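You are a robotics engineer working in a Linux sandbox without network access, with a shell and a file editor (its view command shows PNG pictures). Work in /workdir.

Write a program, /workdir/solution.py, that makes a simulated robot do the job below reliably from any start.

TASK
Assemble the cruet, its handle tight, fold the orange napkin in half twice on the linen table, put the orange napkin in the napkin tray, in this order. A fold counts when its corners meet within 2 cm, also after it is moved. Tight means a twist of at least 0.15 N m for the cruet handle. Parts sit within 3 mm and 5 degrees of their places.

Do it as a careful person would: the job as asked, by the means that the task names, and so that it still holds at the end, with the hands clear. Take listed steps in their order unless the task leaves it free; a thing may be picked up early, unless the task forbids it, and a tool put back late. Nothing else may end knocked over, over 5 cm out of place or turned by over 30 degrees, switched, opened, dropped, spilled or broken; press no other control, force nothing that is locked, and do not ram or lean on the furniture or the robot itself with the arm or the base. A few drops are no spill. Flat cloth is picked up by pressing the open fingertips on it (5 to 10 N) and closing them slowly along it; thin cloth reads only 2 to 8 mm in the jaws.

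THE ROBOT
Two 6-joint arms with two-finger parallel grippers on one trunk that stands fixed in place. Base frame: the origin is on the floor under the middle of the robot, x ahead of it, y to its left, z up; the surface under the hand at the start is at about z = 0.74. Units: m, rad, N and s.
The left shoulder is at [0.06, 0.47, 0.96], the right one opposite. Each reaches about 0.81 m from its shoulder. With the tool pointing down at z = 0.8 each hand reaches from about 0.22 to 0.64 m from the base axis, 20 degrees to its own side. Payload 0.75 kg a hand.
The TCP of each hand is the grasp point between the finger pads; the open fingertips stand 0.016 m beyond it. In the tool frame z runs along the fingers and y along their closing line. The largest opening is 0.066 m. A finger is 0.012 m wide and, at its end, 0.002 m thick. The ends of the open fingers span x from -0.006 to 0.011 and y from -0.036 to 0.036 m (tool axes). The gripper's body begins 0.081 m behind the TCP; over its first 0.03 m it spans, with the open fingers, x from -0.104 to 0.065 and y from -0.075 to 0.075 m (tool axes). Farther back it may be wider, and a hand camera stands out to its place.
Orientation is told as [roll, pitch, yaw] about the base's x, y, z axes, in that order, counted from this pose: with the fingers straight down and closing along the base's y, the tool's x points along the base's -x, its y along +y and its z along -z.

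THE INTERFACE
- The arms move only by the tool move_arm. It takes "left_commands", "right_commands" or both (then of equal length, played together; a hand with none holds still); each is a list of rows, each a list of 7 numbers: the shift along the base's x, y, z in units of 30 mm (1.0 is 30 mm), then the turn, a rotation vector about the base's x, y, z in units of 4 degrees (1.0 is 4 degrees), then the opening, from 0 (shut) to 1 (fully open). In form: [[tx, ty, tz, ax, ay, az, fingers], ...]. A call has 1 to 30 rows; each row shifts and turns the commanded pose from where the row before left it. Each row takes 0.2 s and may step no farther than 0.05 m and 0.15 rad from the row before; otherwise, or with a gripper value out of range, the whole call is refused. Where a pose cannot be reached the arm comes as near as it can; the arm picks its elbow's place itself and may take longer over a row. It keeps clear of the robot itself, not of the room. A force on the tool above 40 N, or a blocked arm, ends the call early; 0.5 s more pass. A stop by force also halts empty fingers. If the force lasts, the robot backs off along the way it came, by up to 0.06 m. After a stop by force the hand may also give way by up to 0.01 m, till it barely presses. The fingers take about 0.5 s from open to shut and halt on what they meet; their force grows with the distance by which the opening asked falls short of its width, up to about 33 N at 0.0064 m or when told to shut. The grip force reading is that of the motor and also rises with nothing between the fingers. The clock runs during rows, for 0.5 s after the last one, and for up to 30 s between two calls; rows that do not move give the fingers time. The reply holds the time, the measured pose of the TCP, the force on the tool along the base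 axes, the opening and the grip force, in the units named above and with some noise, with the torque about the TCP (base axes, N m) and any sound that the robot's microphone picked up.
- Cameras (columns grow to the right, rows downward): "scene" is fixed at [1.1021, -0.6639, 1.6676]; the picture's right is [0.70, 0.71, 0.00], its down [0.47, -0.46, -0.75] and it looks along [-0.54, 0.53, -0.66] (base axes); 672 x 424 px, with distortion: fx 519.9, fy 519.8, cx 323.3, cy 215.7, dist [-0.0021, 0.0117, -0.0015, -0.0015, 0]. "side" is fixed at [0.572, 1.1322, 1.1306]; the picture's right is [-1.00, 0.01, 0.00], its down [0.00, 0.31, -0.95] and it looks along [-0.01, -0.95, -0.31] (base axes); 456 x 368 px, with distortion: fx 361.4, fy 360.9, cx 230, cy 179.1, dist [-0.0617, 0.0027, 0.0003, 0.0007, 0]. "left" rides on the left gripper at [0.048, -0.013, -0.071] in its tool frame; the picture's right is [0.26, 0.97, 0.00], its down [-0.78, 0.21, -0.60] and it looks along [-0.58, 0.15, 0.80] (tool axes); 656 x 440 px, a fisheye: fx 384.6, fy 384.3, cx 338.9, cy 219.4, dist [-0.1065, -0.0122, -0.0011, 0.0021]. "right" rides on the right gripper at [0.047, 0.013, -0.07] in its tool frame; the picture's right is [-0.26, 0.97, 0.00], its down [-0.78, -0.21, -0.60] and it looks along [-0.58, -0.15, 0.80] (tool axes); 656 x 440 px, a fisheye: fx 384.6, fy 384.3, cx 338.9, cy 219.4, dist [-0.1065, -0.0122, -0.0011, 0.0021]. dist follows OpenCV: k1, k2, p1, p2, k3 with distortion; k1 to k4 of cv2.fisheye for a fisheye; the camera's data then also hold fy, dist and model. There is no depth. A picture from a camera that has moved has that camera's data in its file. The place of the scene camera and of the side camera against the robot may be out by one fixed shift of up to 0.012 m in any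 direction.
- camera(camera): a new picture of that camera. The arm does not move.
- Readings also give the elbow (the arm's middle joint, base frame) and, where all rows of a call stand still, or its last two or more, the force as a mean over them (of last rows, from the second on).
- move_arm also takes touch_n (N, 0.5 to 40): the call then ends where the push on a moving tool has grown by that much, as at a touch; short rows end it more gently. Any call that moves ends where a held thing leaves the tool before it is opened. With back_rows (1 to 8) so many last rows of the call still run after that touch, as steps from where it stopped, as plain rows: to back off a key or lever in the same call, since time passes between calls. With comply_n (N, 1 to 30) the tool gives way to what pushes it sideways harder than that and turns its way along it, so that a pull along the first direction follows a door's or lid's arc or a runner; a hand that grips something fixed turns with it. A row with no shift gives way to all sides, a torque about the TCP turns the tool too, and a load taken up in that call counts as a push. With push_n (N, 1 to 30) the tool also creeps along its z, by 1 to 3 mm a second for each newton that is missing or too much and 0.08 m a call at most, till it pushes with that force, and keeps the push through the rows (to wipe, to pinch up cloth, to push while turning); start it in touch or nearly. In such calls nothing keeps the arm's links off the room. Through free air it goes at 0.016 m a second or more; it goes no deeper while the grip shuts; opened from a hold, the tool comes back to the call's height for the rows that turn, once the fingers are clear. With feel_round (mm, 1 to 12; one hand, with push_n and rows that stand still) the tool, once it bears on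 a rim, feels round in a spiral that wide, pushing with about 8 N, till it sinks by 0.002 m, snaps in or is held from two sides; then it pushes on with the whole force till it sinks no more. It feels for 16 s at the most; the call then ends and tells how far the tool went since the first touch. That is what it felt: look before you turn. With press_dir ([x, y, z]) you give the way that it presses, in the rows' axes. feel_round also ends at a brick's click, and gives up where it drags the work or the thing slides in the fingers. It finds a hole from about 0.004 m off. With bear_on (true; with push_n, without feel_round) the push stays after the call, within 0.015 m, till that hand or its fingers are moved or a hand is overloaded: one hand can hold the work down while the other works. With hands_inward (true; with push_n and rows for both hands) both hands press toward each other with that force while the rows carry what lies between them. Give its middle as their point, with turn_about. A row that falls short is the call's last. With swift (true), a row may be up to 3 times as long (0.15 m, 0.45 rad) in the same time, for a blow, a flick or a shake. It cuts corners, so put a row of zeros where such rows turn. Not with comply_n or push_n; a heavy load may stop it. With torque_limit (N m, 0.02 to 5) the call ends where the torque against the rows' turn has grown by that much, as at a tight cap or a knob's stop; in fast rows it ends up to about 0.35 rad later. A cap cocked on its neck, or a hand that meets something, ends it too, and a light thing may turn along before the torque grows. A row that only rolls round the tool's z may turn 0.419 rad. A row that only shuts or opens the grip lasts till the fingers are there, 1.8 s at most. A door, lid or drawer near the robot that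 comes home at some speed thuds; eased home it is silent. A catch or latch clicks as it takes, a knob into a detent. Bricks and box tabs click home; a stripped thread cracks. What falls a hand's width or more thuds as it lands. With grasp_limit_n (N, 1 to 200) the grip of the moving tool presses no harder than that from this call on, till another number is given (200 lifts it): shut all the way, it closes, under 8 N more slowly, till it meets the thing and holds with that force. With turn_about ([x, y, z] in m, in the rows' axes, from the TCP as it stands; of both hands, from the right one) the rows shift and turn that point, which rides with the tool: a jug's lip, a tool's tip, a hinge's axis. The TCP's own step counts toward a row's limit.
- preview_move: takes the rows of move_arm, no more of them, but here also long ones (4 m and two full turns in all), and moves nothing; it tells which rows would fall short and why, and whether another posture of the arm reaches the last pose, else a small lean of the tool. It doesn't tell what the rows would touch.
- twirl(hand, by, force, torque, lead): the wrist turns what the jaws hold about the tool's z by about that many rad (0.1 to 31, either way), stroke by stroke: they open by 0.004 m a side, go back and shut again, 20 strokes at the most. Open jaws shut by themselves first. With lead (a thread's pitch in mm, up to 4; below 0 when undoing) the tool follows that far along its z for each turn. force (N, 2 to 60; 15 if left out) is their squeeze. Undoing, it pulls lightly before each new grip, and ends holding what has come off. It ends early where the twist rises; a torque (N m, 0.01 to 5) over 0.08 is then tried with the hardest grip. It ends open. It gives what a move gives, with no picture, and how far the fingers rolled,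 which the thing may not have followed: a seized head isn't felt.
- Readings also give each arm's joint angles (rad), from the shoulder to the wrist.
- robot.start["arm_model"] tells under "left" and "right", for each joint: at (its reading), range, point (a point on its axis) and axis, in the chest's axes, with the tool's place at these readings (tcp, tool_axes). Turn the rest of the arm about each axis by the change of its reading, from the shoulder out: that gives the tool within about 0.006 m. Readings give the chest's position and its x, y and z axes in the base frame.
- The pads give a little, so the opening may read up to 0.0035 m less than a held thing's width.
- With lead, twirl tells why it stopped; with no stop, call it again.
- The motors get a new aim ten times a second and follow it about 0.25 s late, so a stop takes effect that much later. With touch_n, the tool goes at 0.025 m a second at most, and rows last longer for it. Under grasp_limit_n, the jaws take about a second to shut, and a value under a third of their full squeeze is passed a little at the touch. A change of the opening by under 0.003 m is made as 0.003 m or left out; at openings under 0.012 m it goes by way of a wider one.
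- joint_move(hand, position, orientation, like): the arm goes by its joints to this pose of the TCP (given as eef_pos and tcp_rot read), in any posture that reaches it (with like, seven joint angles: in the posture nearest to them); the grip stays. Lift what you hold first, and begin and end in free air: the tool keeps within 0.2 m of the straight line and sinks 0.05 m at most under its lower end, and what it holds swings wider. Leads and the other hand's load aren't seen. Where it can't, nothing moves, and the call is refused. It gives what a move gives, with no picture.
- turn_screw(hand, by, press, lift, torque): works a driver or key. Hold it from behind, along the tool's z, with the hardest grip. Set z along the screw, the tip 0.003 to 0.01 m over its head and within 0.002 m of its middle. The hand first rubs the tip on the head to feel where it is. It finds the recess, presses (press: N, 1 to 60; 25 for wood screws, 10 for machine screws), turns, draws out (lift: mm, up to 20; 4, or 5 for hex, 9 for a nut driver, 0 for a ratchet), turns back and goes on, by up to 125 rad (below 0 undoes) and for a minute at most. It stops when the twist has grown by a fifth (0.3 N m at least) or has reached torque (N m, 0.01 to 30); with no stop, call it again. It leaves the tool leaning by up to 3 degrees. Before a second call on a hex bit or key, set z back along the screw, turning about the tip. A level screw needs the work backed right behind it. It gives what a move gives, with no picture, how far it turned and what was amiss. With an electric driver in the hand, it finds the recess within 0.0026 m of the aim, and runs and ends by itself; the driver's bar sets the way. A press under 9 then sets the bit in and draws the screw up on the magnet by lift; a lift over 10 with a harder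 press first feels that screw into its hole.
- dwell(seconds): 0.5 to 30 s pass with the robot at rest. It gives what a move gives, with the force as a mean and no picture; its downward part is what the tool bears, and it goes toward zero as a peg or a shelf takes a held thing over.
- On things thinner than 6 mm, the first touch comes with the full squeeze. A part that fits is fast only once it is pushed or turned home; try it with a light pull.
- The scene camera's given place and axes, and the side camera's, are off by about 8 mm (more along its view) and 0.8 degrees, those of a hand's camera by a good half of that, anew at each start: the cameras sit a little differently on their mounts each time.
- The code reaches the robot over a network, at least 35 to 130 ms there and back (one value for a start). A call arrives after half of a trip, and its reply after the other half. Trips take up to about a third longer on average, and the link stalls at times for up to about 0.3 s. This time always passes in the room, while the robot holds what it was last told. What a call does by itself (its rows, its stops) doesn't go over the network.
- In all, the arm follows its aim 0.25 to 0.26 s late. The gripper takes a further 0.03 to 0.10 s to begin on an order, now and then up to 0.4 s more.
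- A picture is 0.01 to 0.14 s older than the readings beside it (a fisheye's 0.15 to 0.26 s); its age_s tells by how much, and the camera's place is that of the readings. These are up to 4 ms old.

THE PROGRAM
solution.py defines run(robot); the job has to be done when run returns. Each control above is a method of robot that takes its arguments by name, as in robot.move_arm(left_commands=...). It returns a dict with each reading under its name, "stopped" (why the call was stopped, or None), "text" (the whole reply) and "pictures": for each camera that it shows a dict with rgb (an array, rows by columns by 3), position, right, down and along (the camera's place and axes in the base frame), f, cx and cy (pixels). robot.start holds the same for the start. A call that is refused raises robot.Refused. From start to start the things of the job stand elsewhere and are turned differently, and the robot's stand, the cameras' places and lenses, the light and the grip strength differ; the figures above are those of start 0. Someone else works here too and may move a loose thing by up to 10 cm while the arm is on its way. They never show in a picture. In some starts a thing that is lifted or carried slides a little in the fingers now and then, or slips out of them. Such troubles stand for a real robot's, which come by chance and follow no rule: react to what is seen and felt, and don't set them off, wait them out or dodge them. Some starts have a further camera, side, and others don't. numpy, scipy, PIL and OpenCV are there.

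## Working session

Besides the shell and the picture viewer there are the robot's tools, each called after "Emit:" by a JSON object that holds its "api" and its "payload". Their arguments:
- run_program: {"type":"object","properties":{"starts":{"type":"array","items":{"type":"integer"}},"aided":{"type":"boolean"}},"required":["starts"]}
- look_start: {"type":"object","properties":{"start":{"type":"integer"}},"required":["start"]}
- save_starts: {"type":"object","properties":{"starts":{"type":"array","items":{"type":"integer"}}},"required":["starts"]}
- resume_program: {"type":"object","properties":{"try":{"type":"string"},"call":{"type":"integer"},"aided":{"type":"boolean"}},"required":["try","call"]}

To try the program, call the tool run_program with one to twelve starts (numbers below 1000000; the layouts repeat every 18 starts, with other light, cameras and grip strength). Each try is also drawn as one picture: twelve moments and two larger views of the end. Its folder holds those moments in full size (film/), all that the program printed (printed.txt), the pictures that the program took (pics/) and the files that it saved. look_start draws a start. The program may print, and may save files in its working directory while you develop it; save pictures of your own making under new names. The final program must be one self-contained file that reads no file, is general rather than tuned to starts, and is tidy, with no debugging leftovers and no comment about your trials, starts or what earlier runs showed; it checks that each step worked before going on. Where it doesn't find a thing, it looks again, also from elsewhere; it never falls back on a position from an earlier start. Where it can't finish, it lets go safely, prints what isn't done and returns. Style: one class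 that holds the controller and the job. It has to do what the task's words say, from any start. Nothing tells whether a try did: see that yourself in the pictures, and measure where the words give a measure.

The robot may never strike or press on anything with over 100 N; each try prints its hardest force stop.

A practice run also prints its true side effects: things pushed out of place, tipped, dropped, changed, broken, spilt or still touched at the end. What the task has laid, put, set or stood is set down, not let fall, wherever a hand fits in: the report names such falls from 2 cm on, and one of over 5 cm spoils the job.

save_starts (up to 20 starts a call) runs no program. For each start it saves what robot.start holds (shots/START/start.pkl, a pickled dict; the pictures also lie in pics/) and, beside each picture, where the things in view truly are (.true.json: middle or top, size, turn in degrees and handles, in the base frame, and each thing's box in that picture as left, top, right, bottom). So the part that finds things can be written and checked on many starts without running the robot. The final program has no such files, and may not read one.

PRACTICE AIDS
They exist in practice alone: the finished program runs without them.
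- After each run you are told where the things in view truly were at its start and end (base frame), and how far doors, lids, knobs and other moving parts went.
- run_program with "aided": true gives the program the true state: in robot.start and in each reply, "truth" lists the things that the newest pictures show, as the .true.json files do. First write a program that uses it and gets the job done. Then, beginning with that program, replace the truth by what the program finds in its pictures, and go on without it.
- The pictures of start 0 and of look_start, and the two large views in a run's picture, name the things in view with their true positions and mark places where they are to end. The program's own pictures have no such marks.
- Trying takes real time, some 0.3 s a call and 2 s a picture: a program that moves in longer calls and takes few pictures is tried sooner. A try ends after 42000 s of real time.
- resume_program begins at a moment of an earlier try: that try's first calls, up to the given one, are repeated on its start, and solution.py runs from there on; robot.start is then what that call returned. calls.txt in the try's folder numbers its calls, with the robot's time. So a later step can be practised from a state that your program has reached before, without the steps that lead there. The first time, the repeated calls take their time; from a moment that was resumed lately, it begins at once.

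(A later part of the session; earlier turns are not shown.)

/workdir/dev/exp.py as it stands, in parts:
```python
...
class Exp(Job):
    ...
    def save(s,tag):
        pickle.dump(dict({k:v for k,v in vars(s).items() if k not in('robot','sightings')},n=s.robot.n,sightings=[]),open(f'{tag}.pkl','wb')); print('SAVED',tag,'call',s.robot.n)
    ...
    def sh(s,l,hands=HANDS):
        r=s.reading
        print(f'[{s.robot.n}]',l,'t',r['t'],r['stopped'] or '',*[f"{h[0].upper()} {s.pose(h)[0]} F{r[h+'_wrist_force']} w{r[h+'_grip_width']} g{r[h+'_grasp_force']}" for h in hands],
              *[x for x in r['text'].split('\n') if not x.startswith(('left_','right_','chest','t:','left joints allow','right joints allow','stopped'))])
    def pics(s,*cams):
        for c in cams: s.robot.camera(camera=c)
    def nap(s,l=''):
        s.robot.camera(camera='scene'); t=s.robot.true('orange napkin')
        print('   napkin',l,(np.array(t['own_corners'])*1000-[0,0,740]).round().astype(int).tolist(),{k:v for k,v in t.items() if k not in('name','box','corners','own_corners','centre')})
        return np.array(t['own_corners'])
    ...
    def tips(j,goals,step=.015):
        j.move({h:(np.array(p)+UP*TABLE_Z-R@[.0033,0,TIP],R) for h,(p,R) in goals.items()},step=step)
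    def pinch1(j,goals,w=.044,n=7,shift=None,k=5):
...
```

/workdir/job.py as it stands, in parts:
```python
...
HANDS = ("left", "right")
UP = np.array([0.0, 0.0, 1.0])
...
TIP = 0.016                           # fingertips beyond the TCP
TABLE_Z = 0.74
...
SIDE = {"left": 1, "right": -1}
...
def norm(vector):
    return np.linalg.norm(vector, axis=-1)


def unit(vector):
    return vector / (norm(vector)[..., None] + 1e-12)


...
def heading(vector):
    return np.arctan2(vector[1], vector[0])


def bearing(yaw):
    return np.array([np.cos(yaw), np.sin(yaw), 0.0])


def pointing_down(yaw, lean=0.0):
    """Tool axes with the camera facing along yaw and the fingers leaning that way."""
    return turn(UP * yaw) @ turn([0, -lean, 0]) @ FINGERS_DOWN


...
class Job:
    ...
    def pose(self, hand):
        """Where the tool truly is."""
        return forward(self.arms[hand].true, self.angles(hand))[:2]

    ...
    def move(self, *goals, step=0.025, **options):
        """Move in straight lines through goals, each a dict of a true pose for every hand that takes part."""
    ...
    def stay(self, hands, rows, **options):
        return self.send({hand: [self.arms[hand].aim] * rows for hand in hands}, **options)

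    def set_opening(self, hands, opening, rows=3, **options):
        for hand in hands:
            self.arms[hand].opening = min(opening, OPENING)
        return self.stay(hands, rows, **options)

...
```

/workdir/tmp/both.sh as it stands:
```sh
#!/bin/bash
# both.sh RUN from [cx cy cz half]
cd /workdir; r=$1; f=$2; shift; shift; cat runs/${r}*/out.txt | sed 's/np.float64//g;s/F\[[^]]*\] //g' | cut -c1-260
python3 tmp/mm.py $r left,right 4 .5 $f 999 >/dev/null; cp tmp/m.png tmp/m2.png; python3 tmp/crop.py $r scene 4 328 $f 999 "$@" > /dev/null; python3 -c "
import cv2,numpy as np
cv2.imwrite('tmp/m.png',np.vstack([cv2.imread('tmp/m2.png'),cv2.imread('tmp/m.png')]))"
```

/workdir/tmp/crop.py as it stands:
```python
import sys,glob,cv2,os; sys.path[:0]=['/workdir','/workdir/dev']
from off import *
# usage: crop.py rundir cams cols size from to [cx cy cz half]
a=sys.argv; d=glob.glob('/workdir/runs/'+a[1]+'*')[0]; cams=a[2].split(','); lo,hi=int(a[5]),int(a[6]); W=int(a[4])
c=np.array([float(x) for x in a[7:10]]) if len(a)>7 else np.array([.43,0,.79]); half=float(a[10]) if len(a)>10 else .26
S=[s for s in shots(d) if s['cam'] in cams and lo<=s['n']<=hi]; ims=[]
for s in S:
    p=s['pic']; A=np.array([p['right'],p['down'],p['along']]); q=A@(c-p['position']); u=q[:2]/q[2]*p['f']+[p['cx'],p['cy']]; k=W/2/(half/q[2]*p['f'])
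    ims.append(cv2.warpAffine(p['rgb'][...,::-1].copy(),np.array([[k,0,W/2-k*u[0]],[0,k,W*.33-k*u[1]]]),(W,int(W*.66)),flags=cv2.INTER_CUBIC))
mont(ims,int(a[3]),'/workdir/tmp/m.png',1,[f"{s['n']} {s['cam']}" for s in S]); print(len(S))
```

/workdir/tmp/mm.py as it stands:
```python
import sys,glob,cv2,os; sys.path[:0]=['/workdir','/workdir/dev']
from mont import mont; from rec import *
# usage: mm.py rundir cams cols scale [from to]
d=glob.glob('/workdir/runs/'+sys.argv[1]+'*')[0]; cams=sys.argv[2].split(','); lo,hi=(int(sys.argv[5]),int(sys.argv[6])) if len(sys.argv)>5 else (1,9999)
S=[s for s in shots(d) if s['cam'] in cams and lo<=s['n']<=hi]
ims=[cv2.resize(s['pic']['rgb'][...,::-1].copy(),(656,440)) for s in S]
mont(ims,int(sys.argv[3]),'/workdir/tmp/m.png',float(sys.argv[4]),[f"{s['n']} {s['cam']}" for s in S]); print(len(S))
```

View /workdir/tmp/m.png

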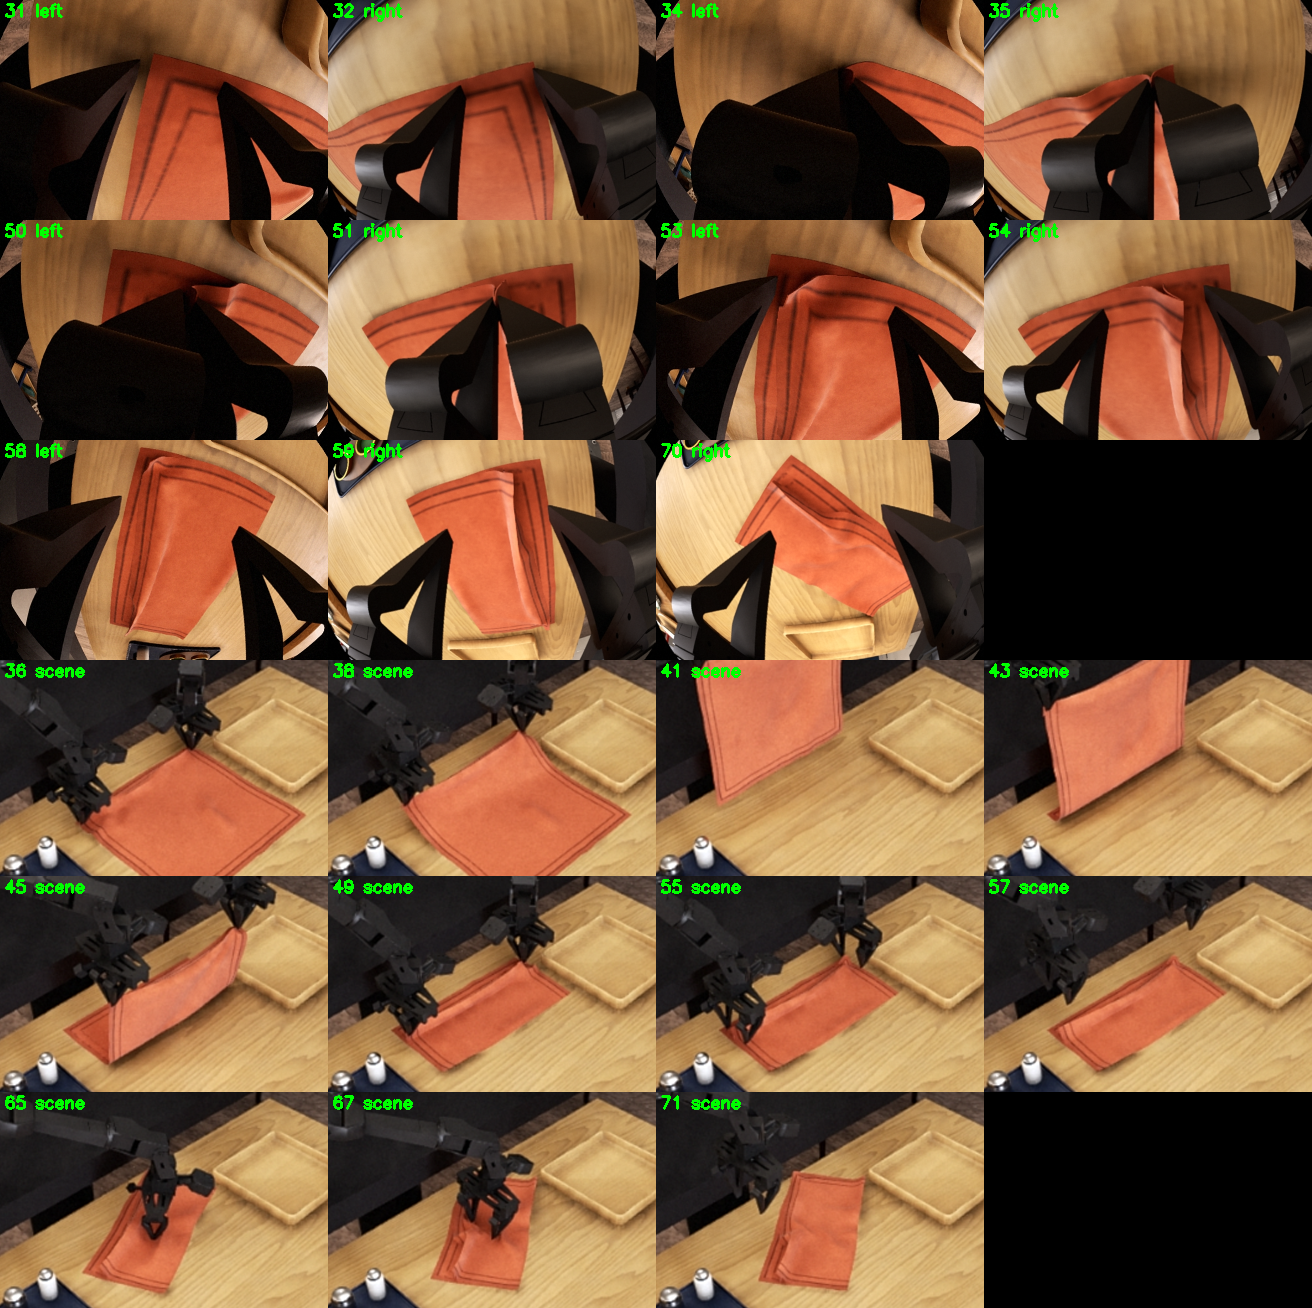

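```bash
cd /workdir
cat >> dev/exp.py <<'EOF'
    def path(j,pts,step=.015,**k):
        return j.move(*[{h:(np.array(p)+UP*TABLE_Z-R@[.0033,0,TIP],R) for h,(p,R) in g.items()} for g in pts],step=step,**k)
    def tip(j,h):
        p,R=j.pose(h); return p+R@[.0033,0,TIP]-UP*TABLE_Z
    def spin(j,c,r=.1,a0=0,a1=np.pi/2,c1=None):
        c1=c if c1 is None else c1
        def at(a,z):
            g={}
            for h in HANDS:
                p=c+(c1-c)*(a-a0)/(a1-a0)+SIDE[h]*r*bearing(a+np.pi/2); d=p-[.06,.47*SIDE[h],0]
                g[h]=(p+UP*z,pointing_down(heading(d),np.arcsin(max(.15,(norm(d)-.56)/.216))))
            return g
        for h in HANDS: j.arms[h].opening=.012
        j.path([at(a0,.06)],.03); j.path([at(a0,.006)],.01); j.stay(HANDS,6,push_n=4); j.sh('push'); z={h:j.tip(h)[2] for h in HANDS}
        for k in range(2):
            A=a0+(a1-a0)*(k+np.arange(1,7)/6)/2
            j.path([{h:(p+UP*z[h],R) for h,(p,R) in at(a,0).items()} for a in A],.008,push_n=4); j.sh('spin'); j.nap()
        j.path([at(a1,.08)],.02); j.pics('left','right'); j.nap()
EOF
cat > solution.py <<'EOF'
import sys; sys.path[:0]=['/workdir/dev']
from exp import *
def run(robot):
    j=Exp(robot,'009_start0/survey')
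    T=j.nap(); C=np.array([j.marks[i] for i in range(4)]); j.off=off=(C-T).mean(0)-UP*.741
    u=unit(C[3]+C[2]-C[0]-C[1]); v=np.cross(UP,u); yaw=heading(u); C[:,2]=0
    R={h:pointing_down(yaw-SIDE[h]*np.pi/2) for h in HANDS}
    P=dict(left=C[0]+u*.019-v*.013,right=C[1]+u*.019+v*.013)
    j.tips({h:(P[h]+UP*.15,R[h]) for h in HANDS},.04)
    j.pinch1({h:(P[h],R[h]) for h in HANDS},w=.042,shift={h:u*.02 for h in HANDS}); j.nap()
    z0={h:j.tip(h)[2] for h in HANDS}
    def go(*xz,step=.02):
        j.path([{h:([x,.165*SIDE[h],z+z0[h]],R[h]) for h in HANDS} for x,z in xz],step); j.sh(np.round(xz[-1],3)); 
        return j.nap()
    C=go((.3,.04),(.21,.07))+off
    x=C[2:,0].mean()-.04
    go((x-.21,.11),(x-.13,.13),(x-.06,.1),(x-.01,.045),(x,.007)); j.pics('left','right'); j.save('laid')
    j.set_opening(HANDS,.008); j.sh('open'); j.pics('left','right'); j.nap()
    go((x+.03,.005),step=.006); j.pics('left','right')
    go((x+.06,.005),step=.006); j.pics('left','right')
    go((x+.06,.04),(x+.02,.1)); j.pics('left','right'); j.save('fold1')
    j.spin(np.array([x+.04-.088,0,0])); j.save('spun')
EOF
```

```text
(no output)
```

Emit:
{"api": "resume_program", "payload": {"try": "009_start0", "call": 25, "aided": true}}

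```text
start 0: the program ran to its end; ended at 72 s after 44 calls; force stops 0; side effects: none; picture: runs/014_start0/film.png
truly, at the start (base frame, m): salt pot middle [0.355, -0.272, 0.775], turned -90.0 degrees; pepper pot middle [0.355, -0.342, 0.775], turned -90.0 degrees; oregano pot middle [0.433, -0.45, 0.775], turned -90.0 degrees; mustard pot middle [0.352, -0.418, 0.775], turned -90.0 degrees; cruet column middle [0.5, -0.45, 0.771], turned -90.0 degrees; cruet handle middle [0.55, -0.42, 0.764], turned -90.0 degrees; orange napkin middle [0.452, 0.001, 0.741], its own corners [[0.273, 0.178, 0.741], [0.278, -0.178, 0.741], [0.629, -0.172, 0.741], [0.625, 0.174, 0.741]], 98% lying open; linen table top [0.545, -0.02, 0.74], turned -90.0 degrees; napkin tray top [0.445, 0.32, 0.745], turned -90.0 degrees; cruet tray middle [0.445, -0.36, 0.746], turned -90.0 degrees; cruet stand middle [0.489, -0.324, 0.783], turned -90.0 degrees; napkin tray middle [0.445, 0.32, 0.755], turned -90.0 degrees
truly, at the end (base frame, m): salt pot middle [0.355, -0.272, 0.775], turned -90.0 degrees; pepper pot middle [0.355, -0.342, 0.775], turned -90.0 degrees; oregano pot middle [0.433, -0.45, 0.775], turned -90.0 degrees; mustard pot middle [0.352, -0.418, 0.775], turned -90.0 degrees; cruet column middle [0.5, -0.45, 0.771], turned -90.0 degrees; cruet handle middle [0.55, -0.42, 0.764], turned -90.0 degrees; orange napkin middle [0.441, 0.025, 0.746], its own corners [[0.384, 0.106, 0.744], [0.601, 0.041, 0.744], [0.616, 0.08, 0.741], [0.428, 0.114, 0.741]], 38% lying open; linen table top [0.545, -0.02, 0.74], turned -90.0 degrees; napkin tray top [0.445, 0.32, 0.745], turned -90.0 degrees; cruet stand middle [0.489, -0.324, 0.783], turned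 -90.0 degrees; napkin tray middle [0.445, 0.32, 0.755], turned -90.0 degrees; cruet tray middle [0.445, -0.36, 0.746], turned -90.0 degrees
```

```bash
cd /workdir && tmp/both.sh 014 34 .42 0 .78 .3
```

```text
   napkin  [[273, 178, 1], [278, -178, 1], [629, -172, 1], [625, 174, 1]] {'top_z': 0.752, 'lies_open': 0.98}
[30] push t 32.7  L [0.287 0.161 0.754] w0.0418 g0.2 R [ 0.294 -0.162  0.757] w0.0418 g0.1
[33] shut t 34.9  L [0.301 0.157 0.754] w0.0029 g7.5 R [ 0.308 -0.158  0.757] w0.0064 g3.5
   napkin  [[304, 172, 1], [308, -169, 1], [623, -176, 1], [621, 178, 1]] {'top_z': 0.755, 'lies_open': 0.94}
[37] [0.21 0.07] t 37.7  L [0.216 0.164 0.825] w0.0021 g4.9 R [ 0.218 -0.163  0.827] w0.0018 g32.5
   napkin  [[219, 180, 72], [220, -172, 72], [523, -174, 1], [525, 178, 1]] {'top_z': 0.826, 'lies_open': 0.89}
[39] [0.481 0.007] t 42.5  L [0.487 0.162 0.762] w0.0021 g4.9 R [ 0.488 -0.162  0.767] w0.0018 g32.4
   napkin  [[491, 175, 7], [490, -173, 11], [522, -174, 1], [523, 178, 1]] {'top_z': 0.764, 'lies_open': 0.49}
SAVED laid call 42
[43] open t 49.0  L [0.488 0.162 0.761] w0.0083 g0.1 R [ 0.488 -0.162  0.766] w0.0074 g0.1
   napkin  [[490, 176, 6], [490, -173, 9], [522, -174, 1], [523, 178, 1]] {'top_z': 0.764, 'lies_open': 0.49}
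[47] [0.511 0.005] t 51.0  L [0.517 0.162 0.76 ] w0.0083 g0.1 R [ 0.517 -0.163  0.763] w0.0074 g0.1
   napkin  [[517, 176, 6], [517, -173, 6], [540, -173, 1], [539, 177, 1]] {'top_z': 0.759, 'lies_open': 0.49}
[51] [0.541 0.005] t 53.2  L [0.547 0.162 0.76 ] w0.0083 g0.2 R [ 0.548 -0.163  0.763] w0.0074 g0.0
   napkin  [[548, 175, 4], [548, -173, 6], [570, -173, 1], [569, 176, 1]] {'top_z': 0.758, 'lies_open': 0.5}
[55] [0.501 0.1  ] t 55.6  L [0.508 0.163 0.856] w0.0083 g0.0 R [ 0.508 -0.164  0.859] w0.0074 g0.1
   napkin  [[529, 178, 3], [528, -175, 3], [570, -173, 1], [569, 176, 1]] {'top_z': 0.754, 'lies_open': 0.5}
SAVED fold1 call 58
[61] push t 62.3  L [0.438 0.098 0.756] w0.0123 g0.0 R [ 0.441 -0.102  0.759] w0.0123 g0.0
[62] spin t 65.7  L [0.386 0.061 0.756] w0.0118 g0.1 R [ 0.505 -0.062  0.76 ] w0.0123 g0.0
   napkin  [[475, 149, 6], [597, -113, 4], [635, -93, 1], [514, 149, 1]] {'top_z': 0.778, 'lies_open': 0.39}
[64] spin t 69.5  L [ 0.327 -0.005  0.756] w0.0122 g0.1 R [0.54  0.001 0.761] w0.0123 g0.1
   napkin  [[390, 105, 3], [608, 39, 3], [622, 80, 1], [431, 112, 1]] {'top_z': 0.77, 'lies_open': 0.35}
   napkin  [[384, 106, 4], [601, 41, 4], [616, 80, 1], [428, 114, 1]] {'top_z': 0.77, 'lies_open': 0.38}
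SAVED spun call 69
```

View /workdir/tmp/m.png

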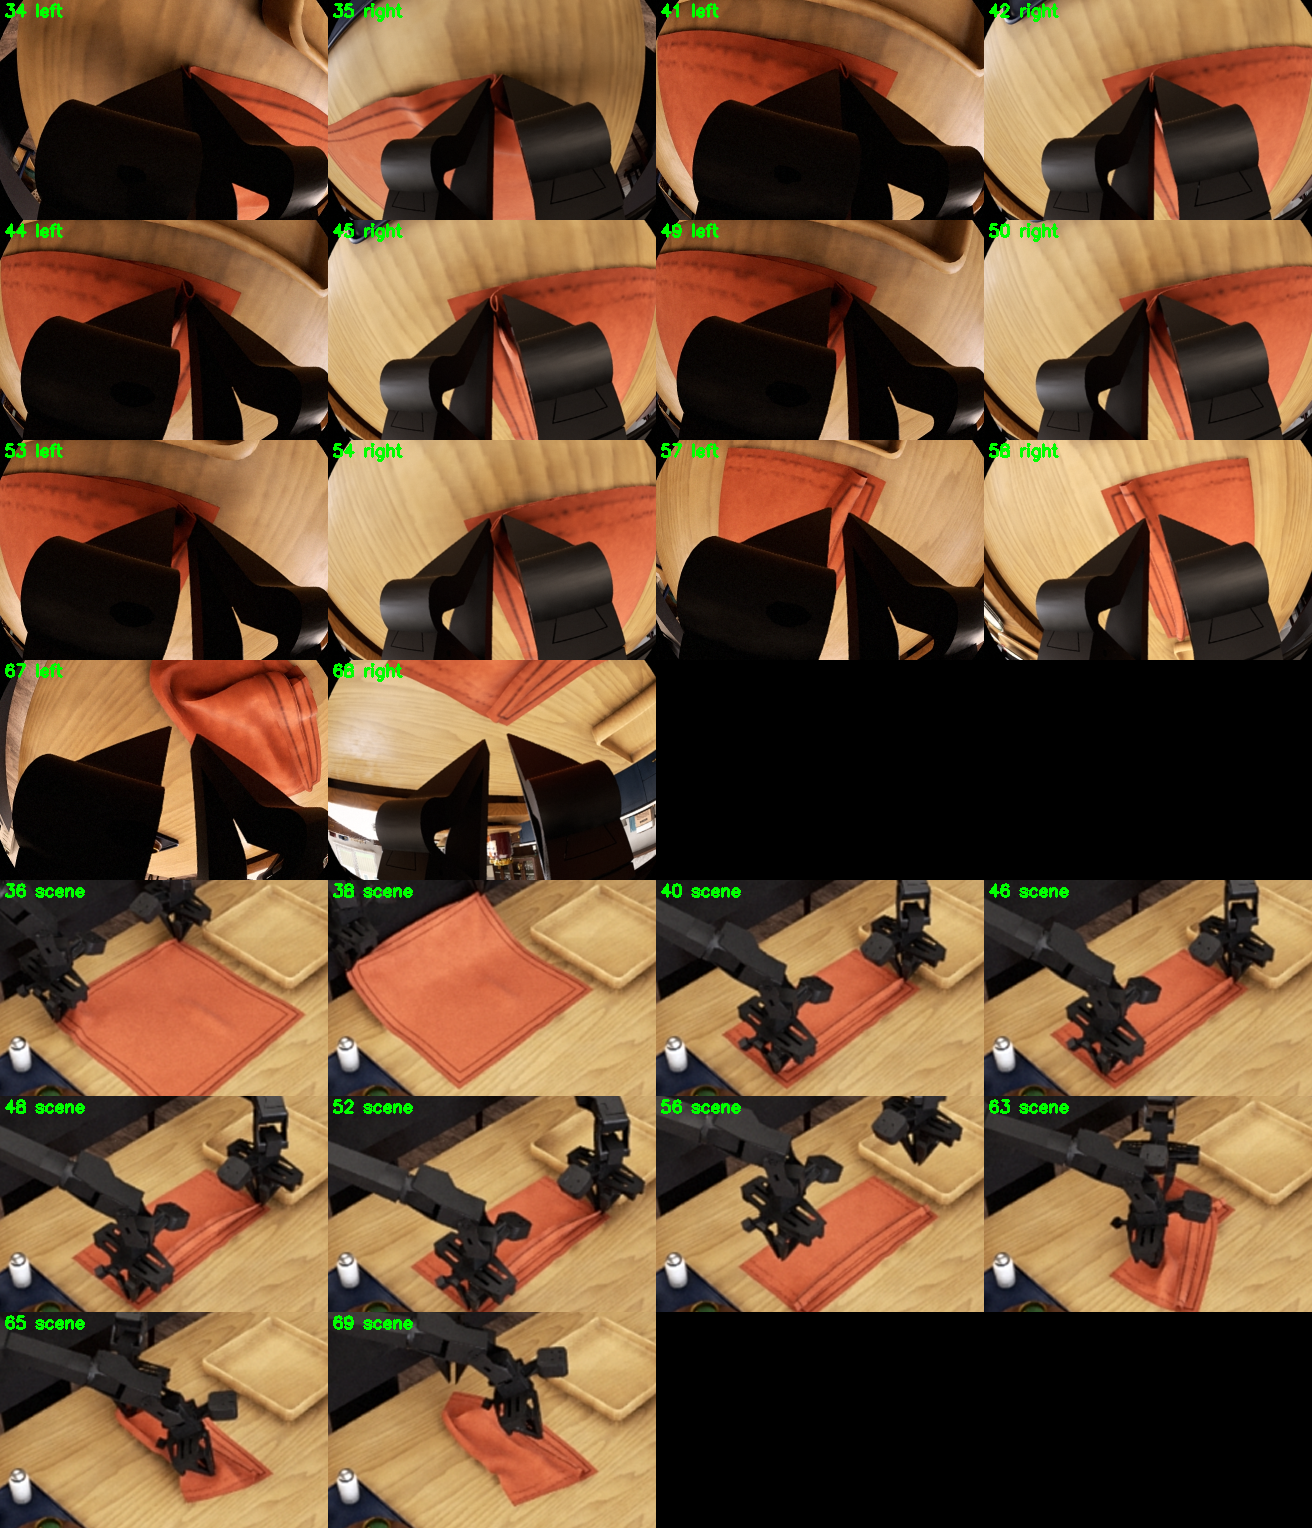

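```bash
cd /workdir && ls . src dev tmp runs && wc -l src/*
```

```text
.:
__pycache__
build.sh
dev
job.py
mont.py
pics
runs
shots
solution.py
src
start0
tmp

dev:
__pycache__
ba.py
ba2.py
ba3.py
exp.py
geo.py
kin.py
lint.py
off.py
rec.py

runs:
002_start0
003_start0
003_start11
003_start4
003_start8
004_start1
004_start2
005_start0
006_start0
007_start0
007_start13
007_start3
007_start8
008_start0
009_start0
010_start0
011_start0
012_start0
013_start0
014_start0

src:
10_head.py
20_geom.py
30_control.py
40_see.py
45_survey.py
60_napkin_see.py

tmp:
a.png
an1.py
an2.py
an3.py
an4.py
an5.py
an6.py
an7.py
an8.py
an8b.py
an9.py
b.png
ba.pkl
ba2.pkl
ba3.pkl
both.sh
c1.py
c2.py
col.npz
crop.py
m.png
m2.png
mm.py
mounts.pkl
sc0.png
sc1.png
sc2.png
t1.py
t2.py
t3.pkl
t3.py
t4.py
t5.py
   86 src/10_head.py
  300 src/20_geom.py
  209 src/30_control.py
   62 src/40_see.py
   50 src/45_survey.py
   19 src/60_napkin_see.py
  726 total
```

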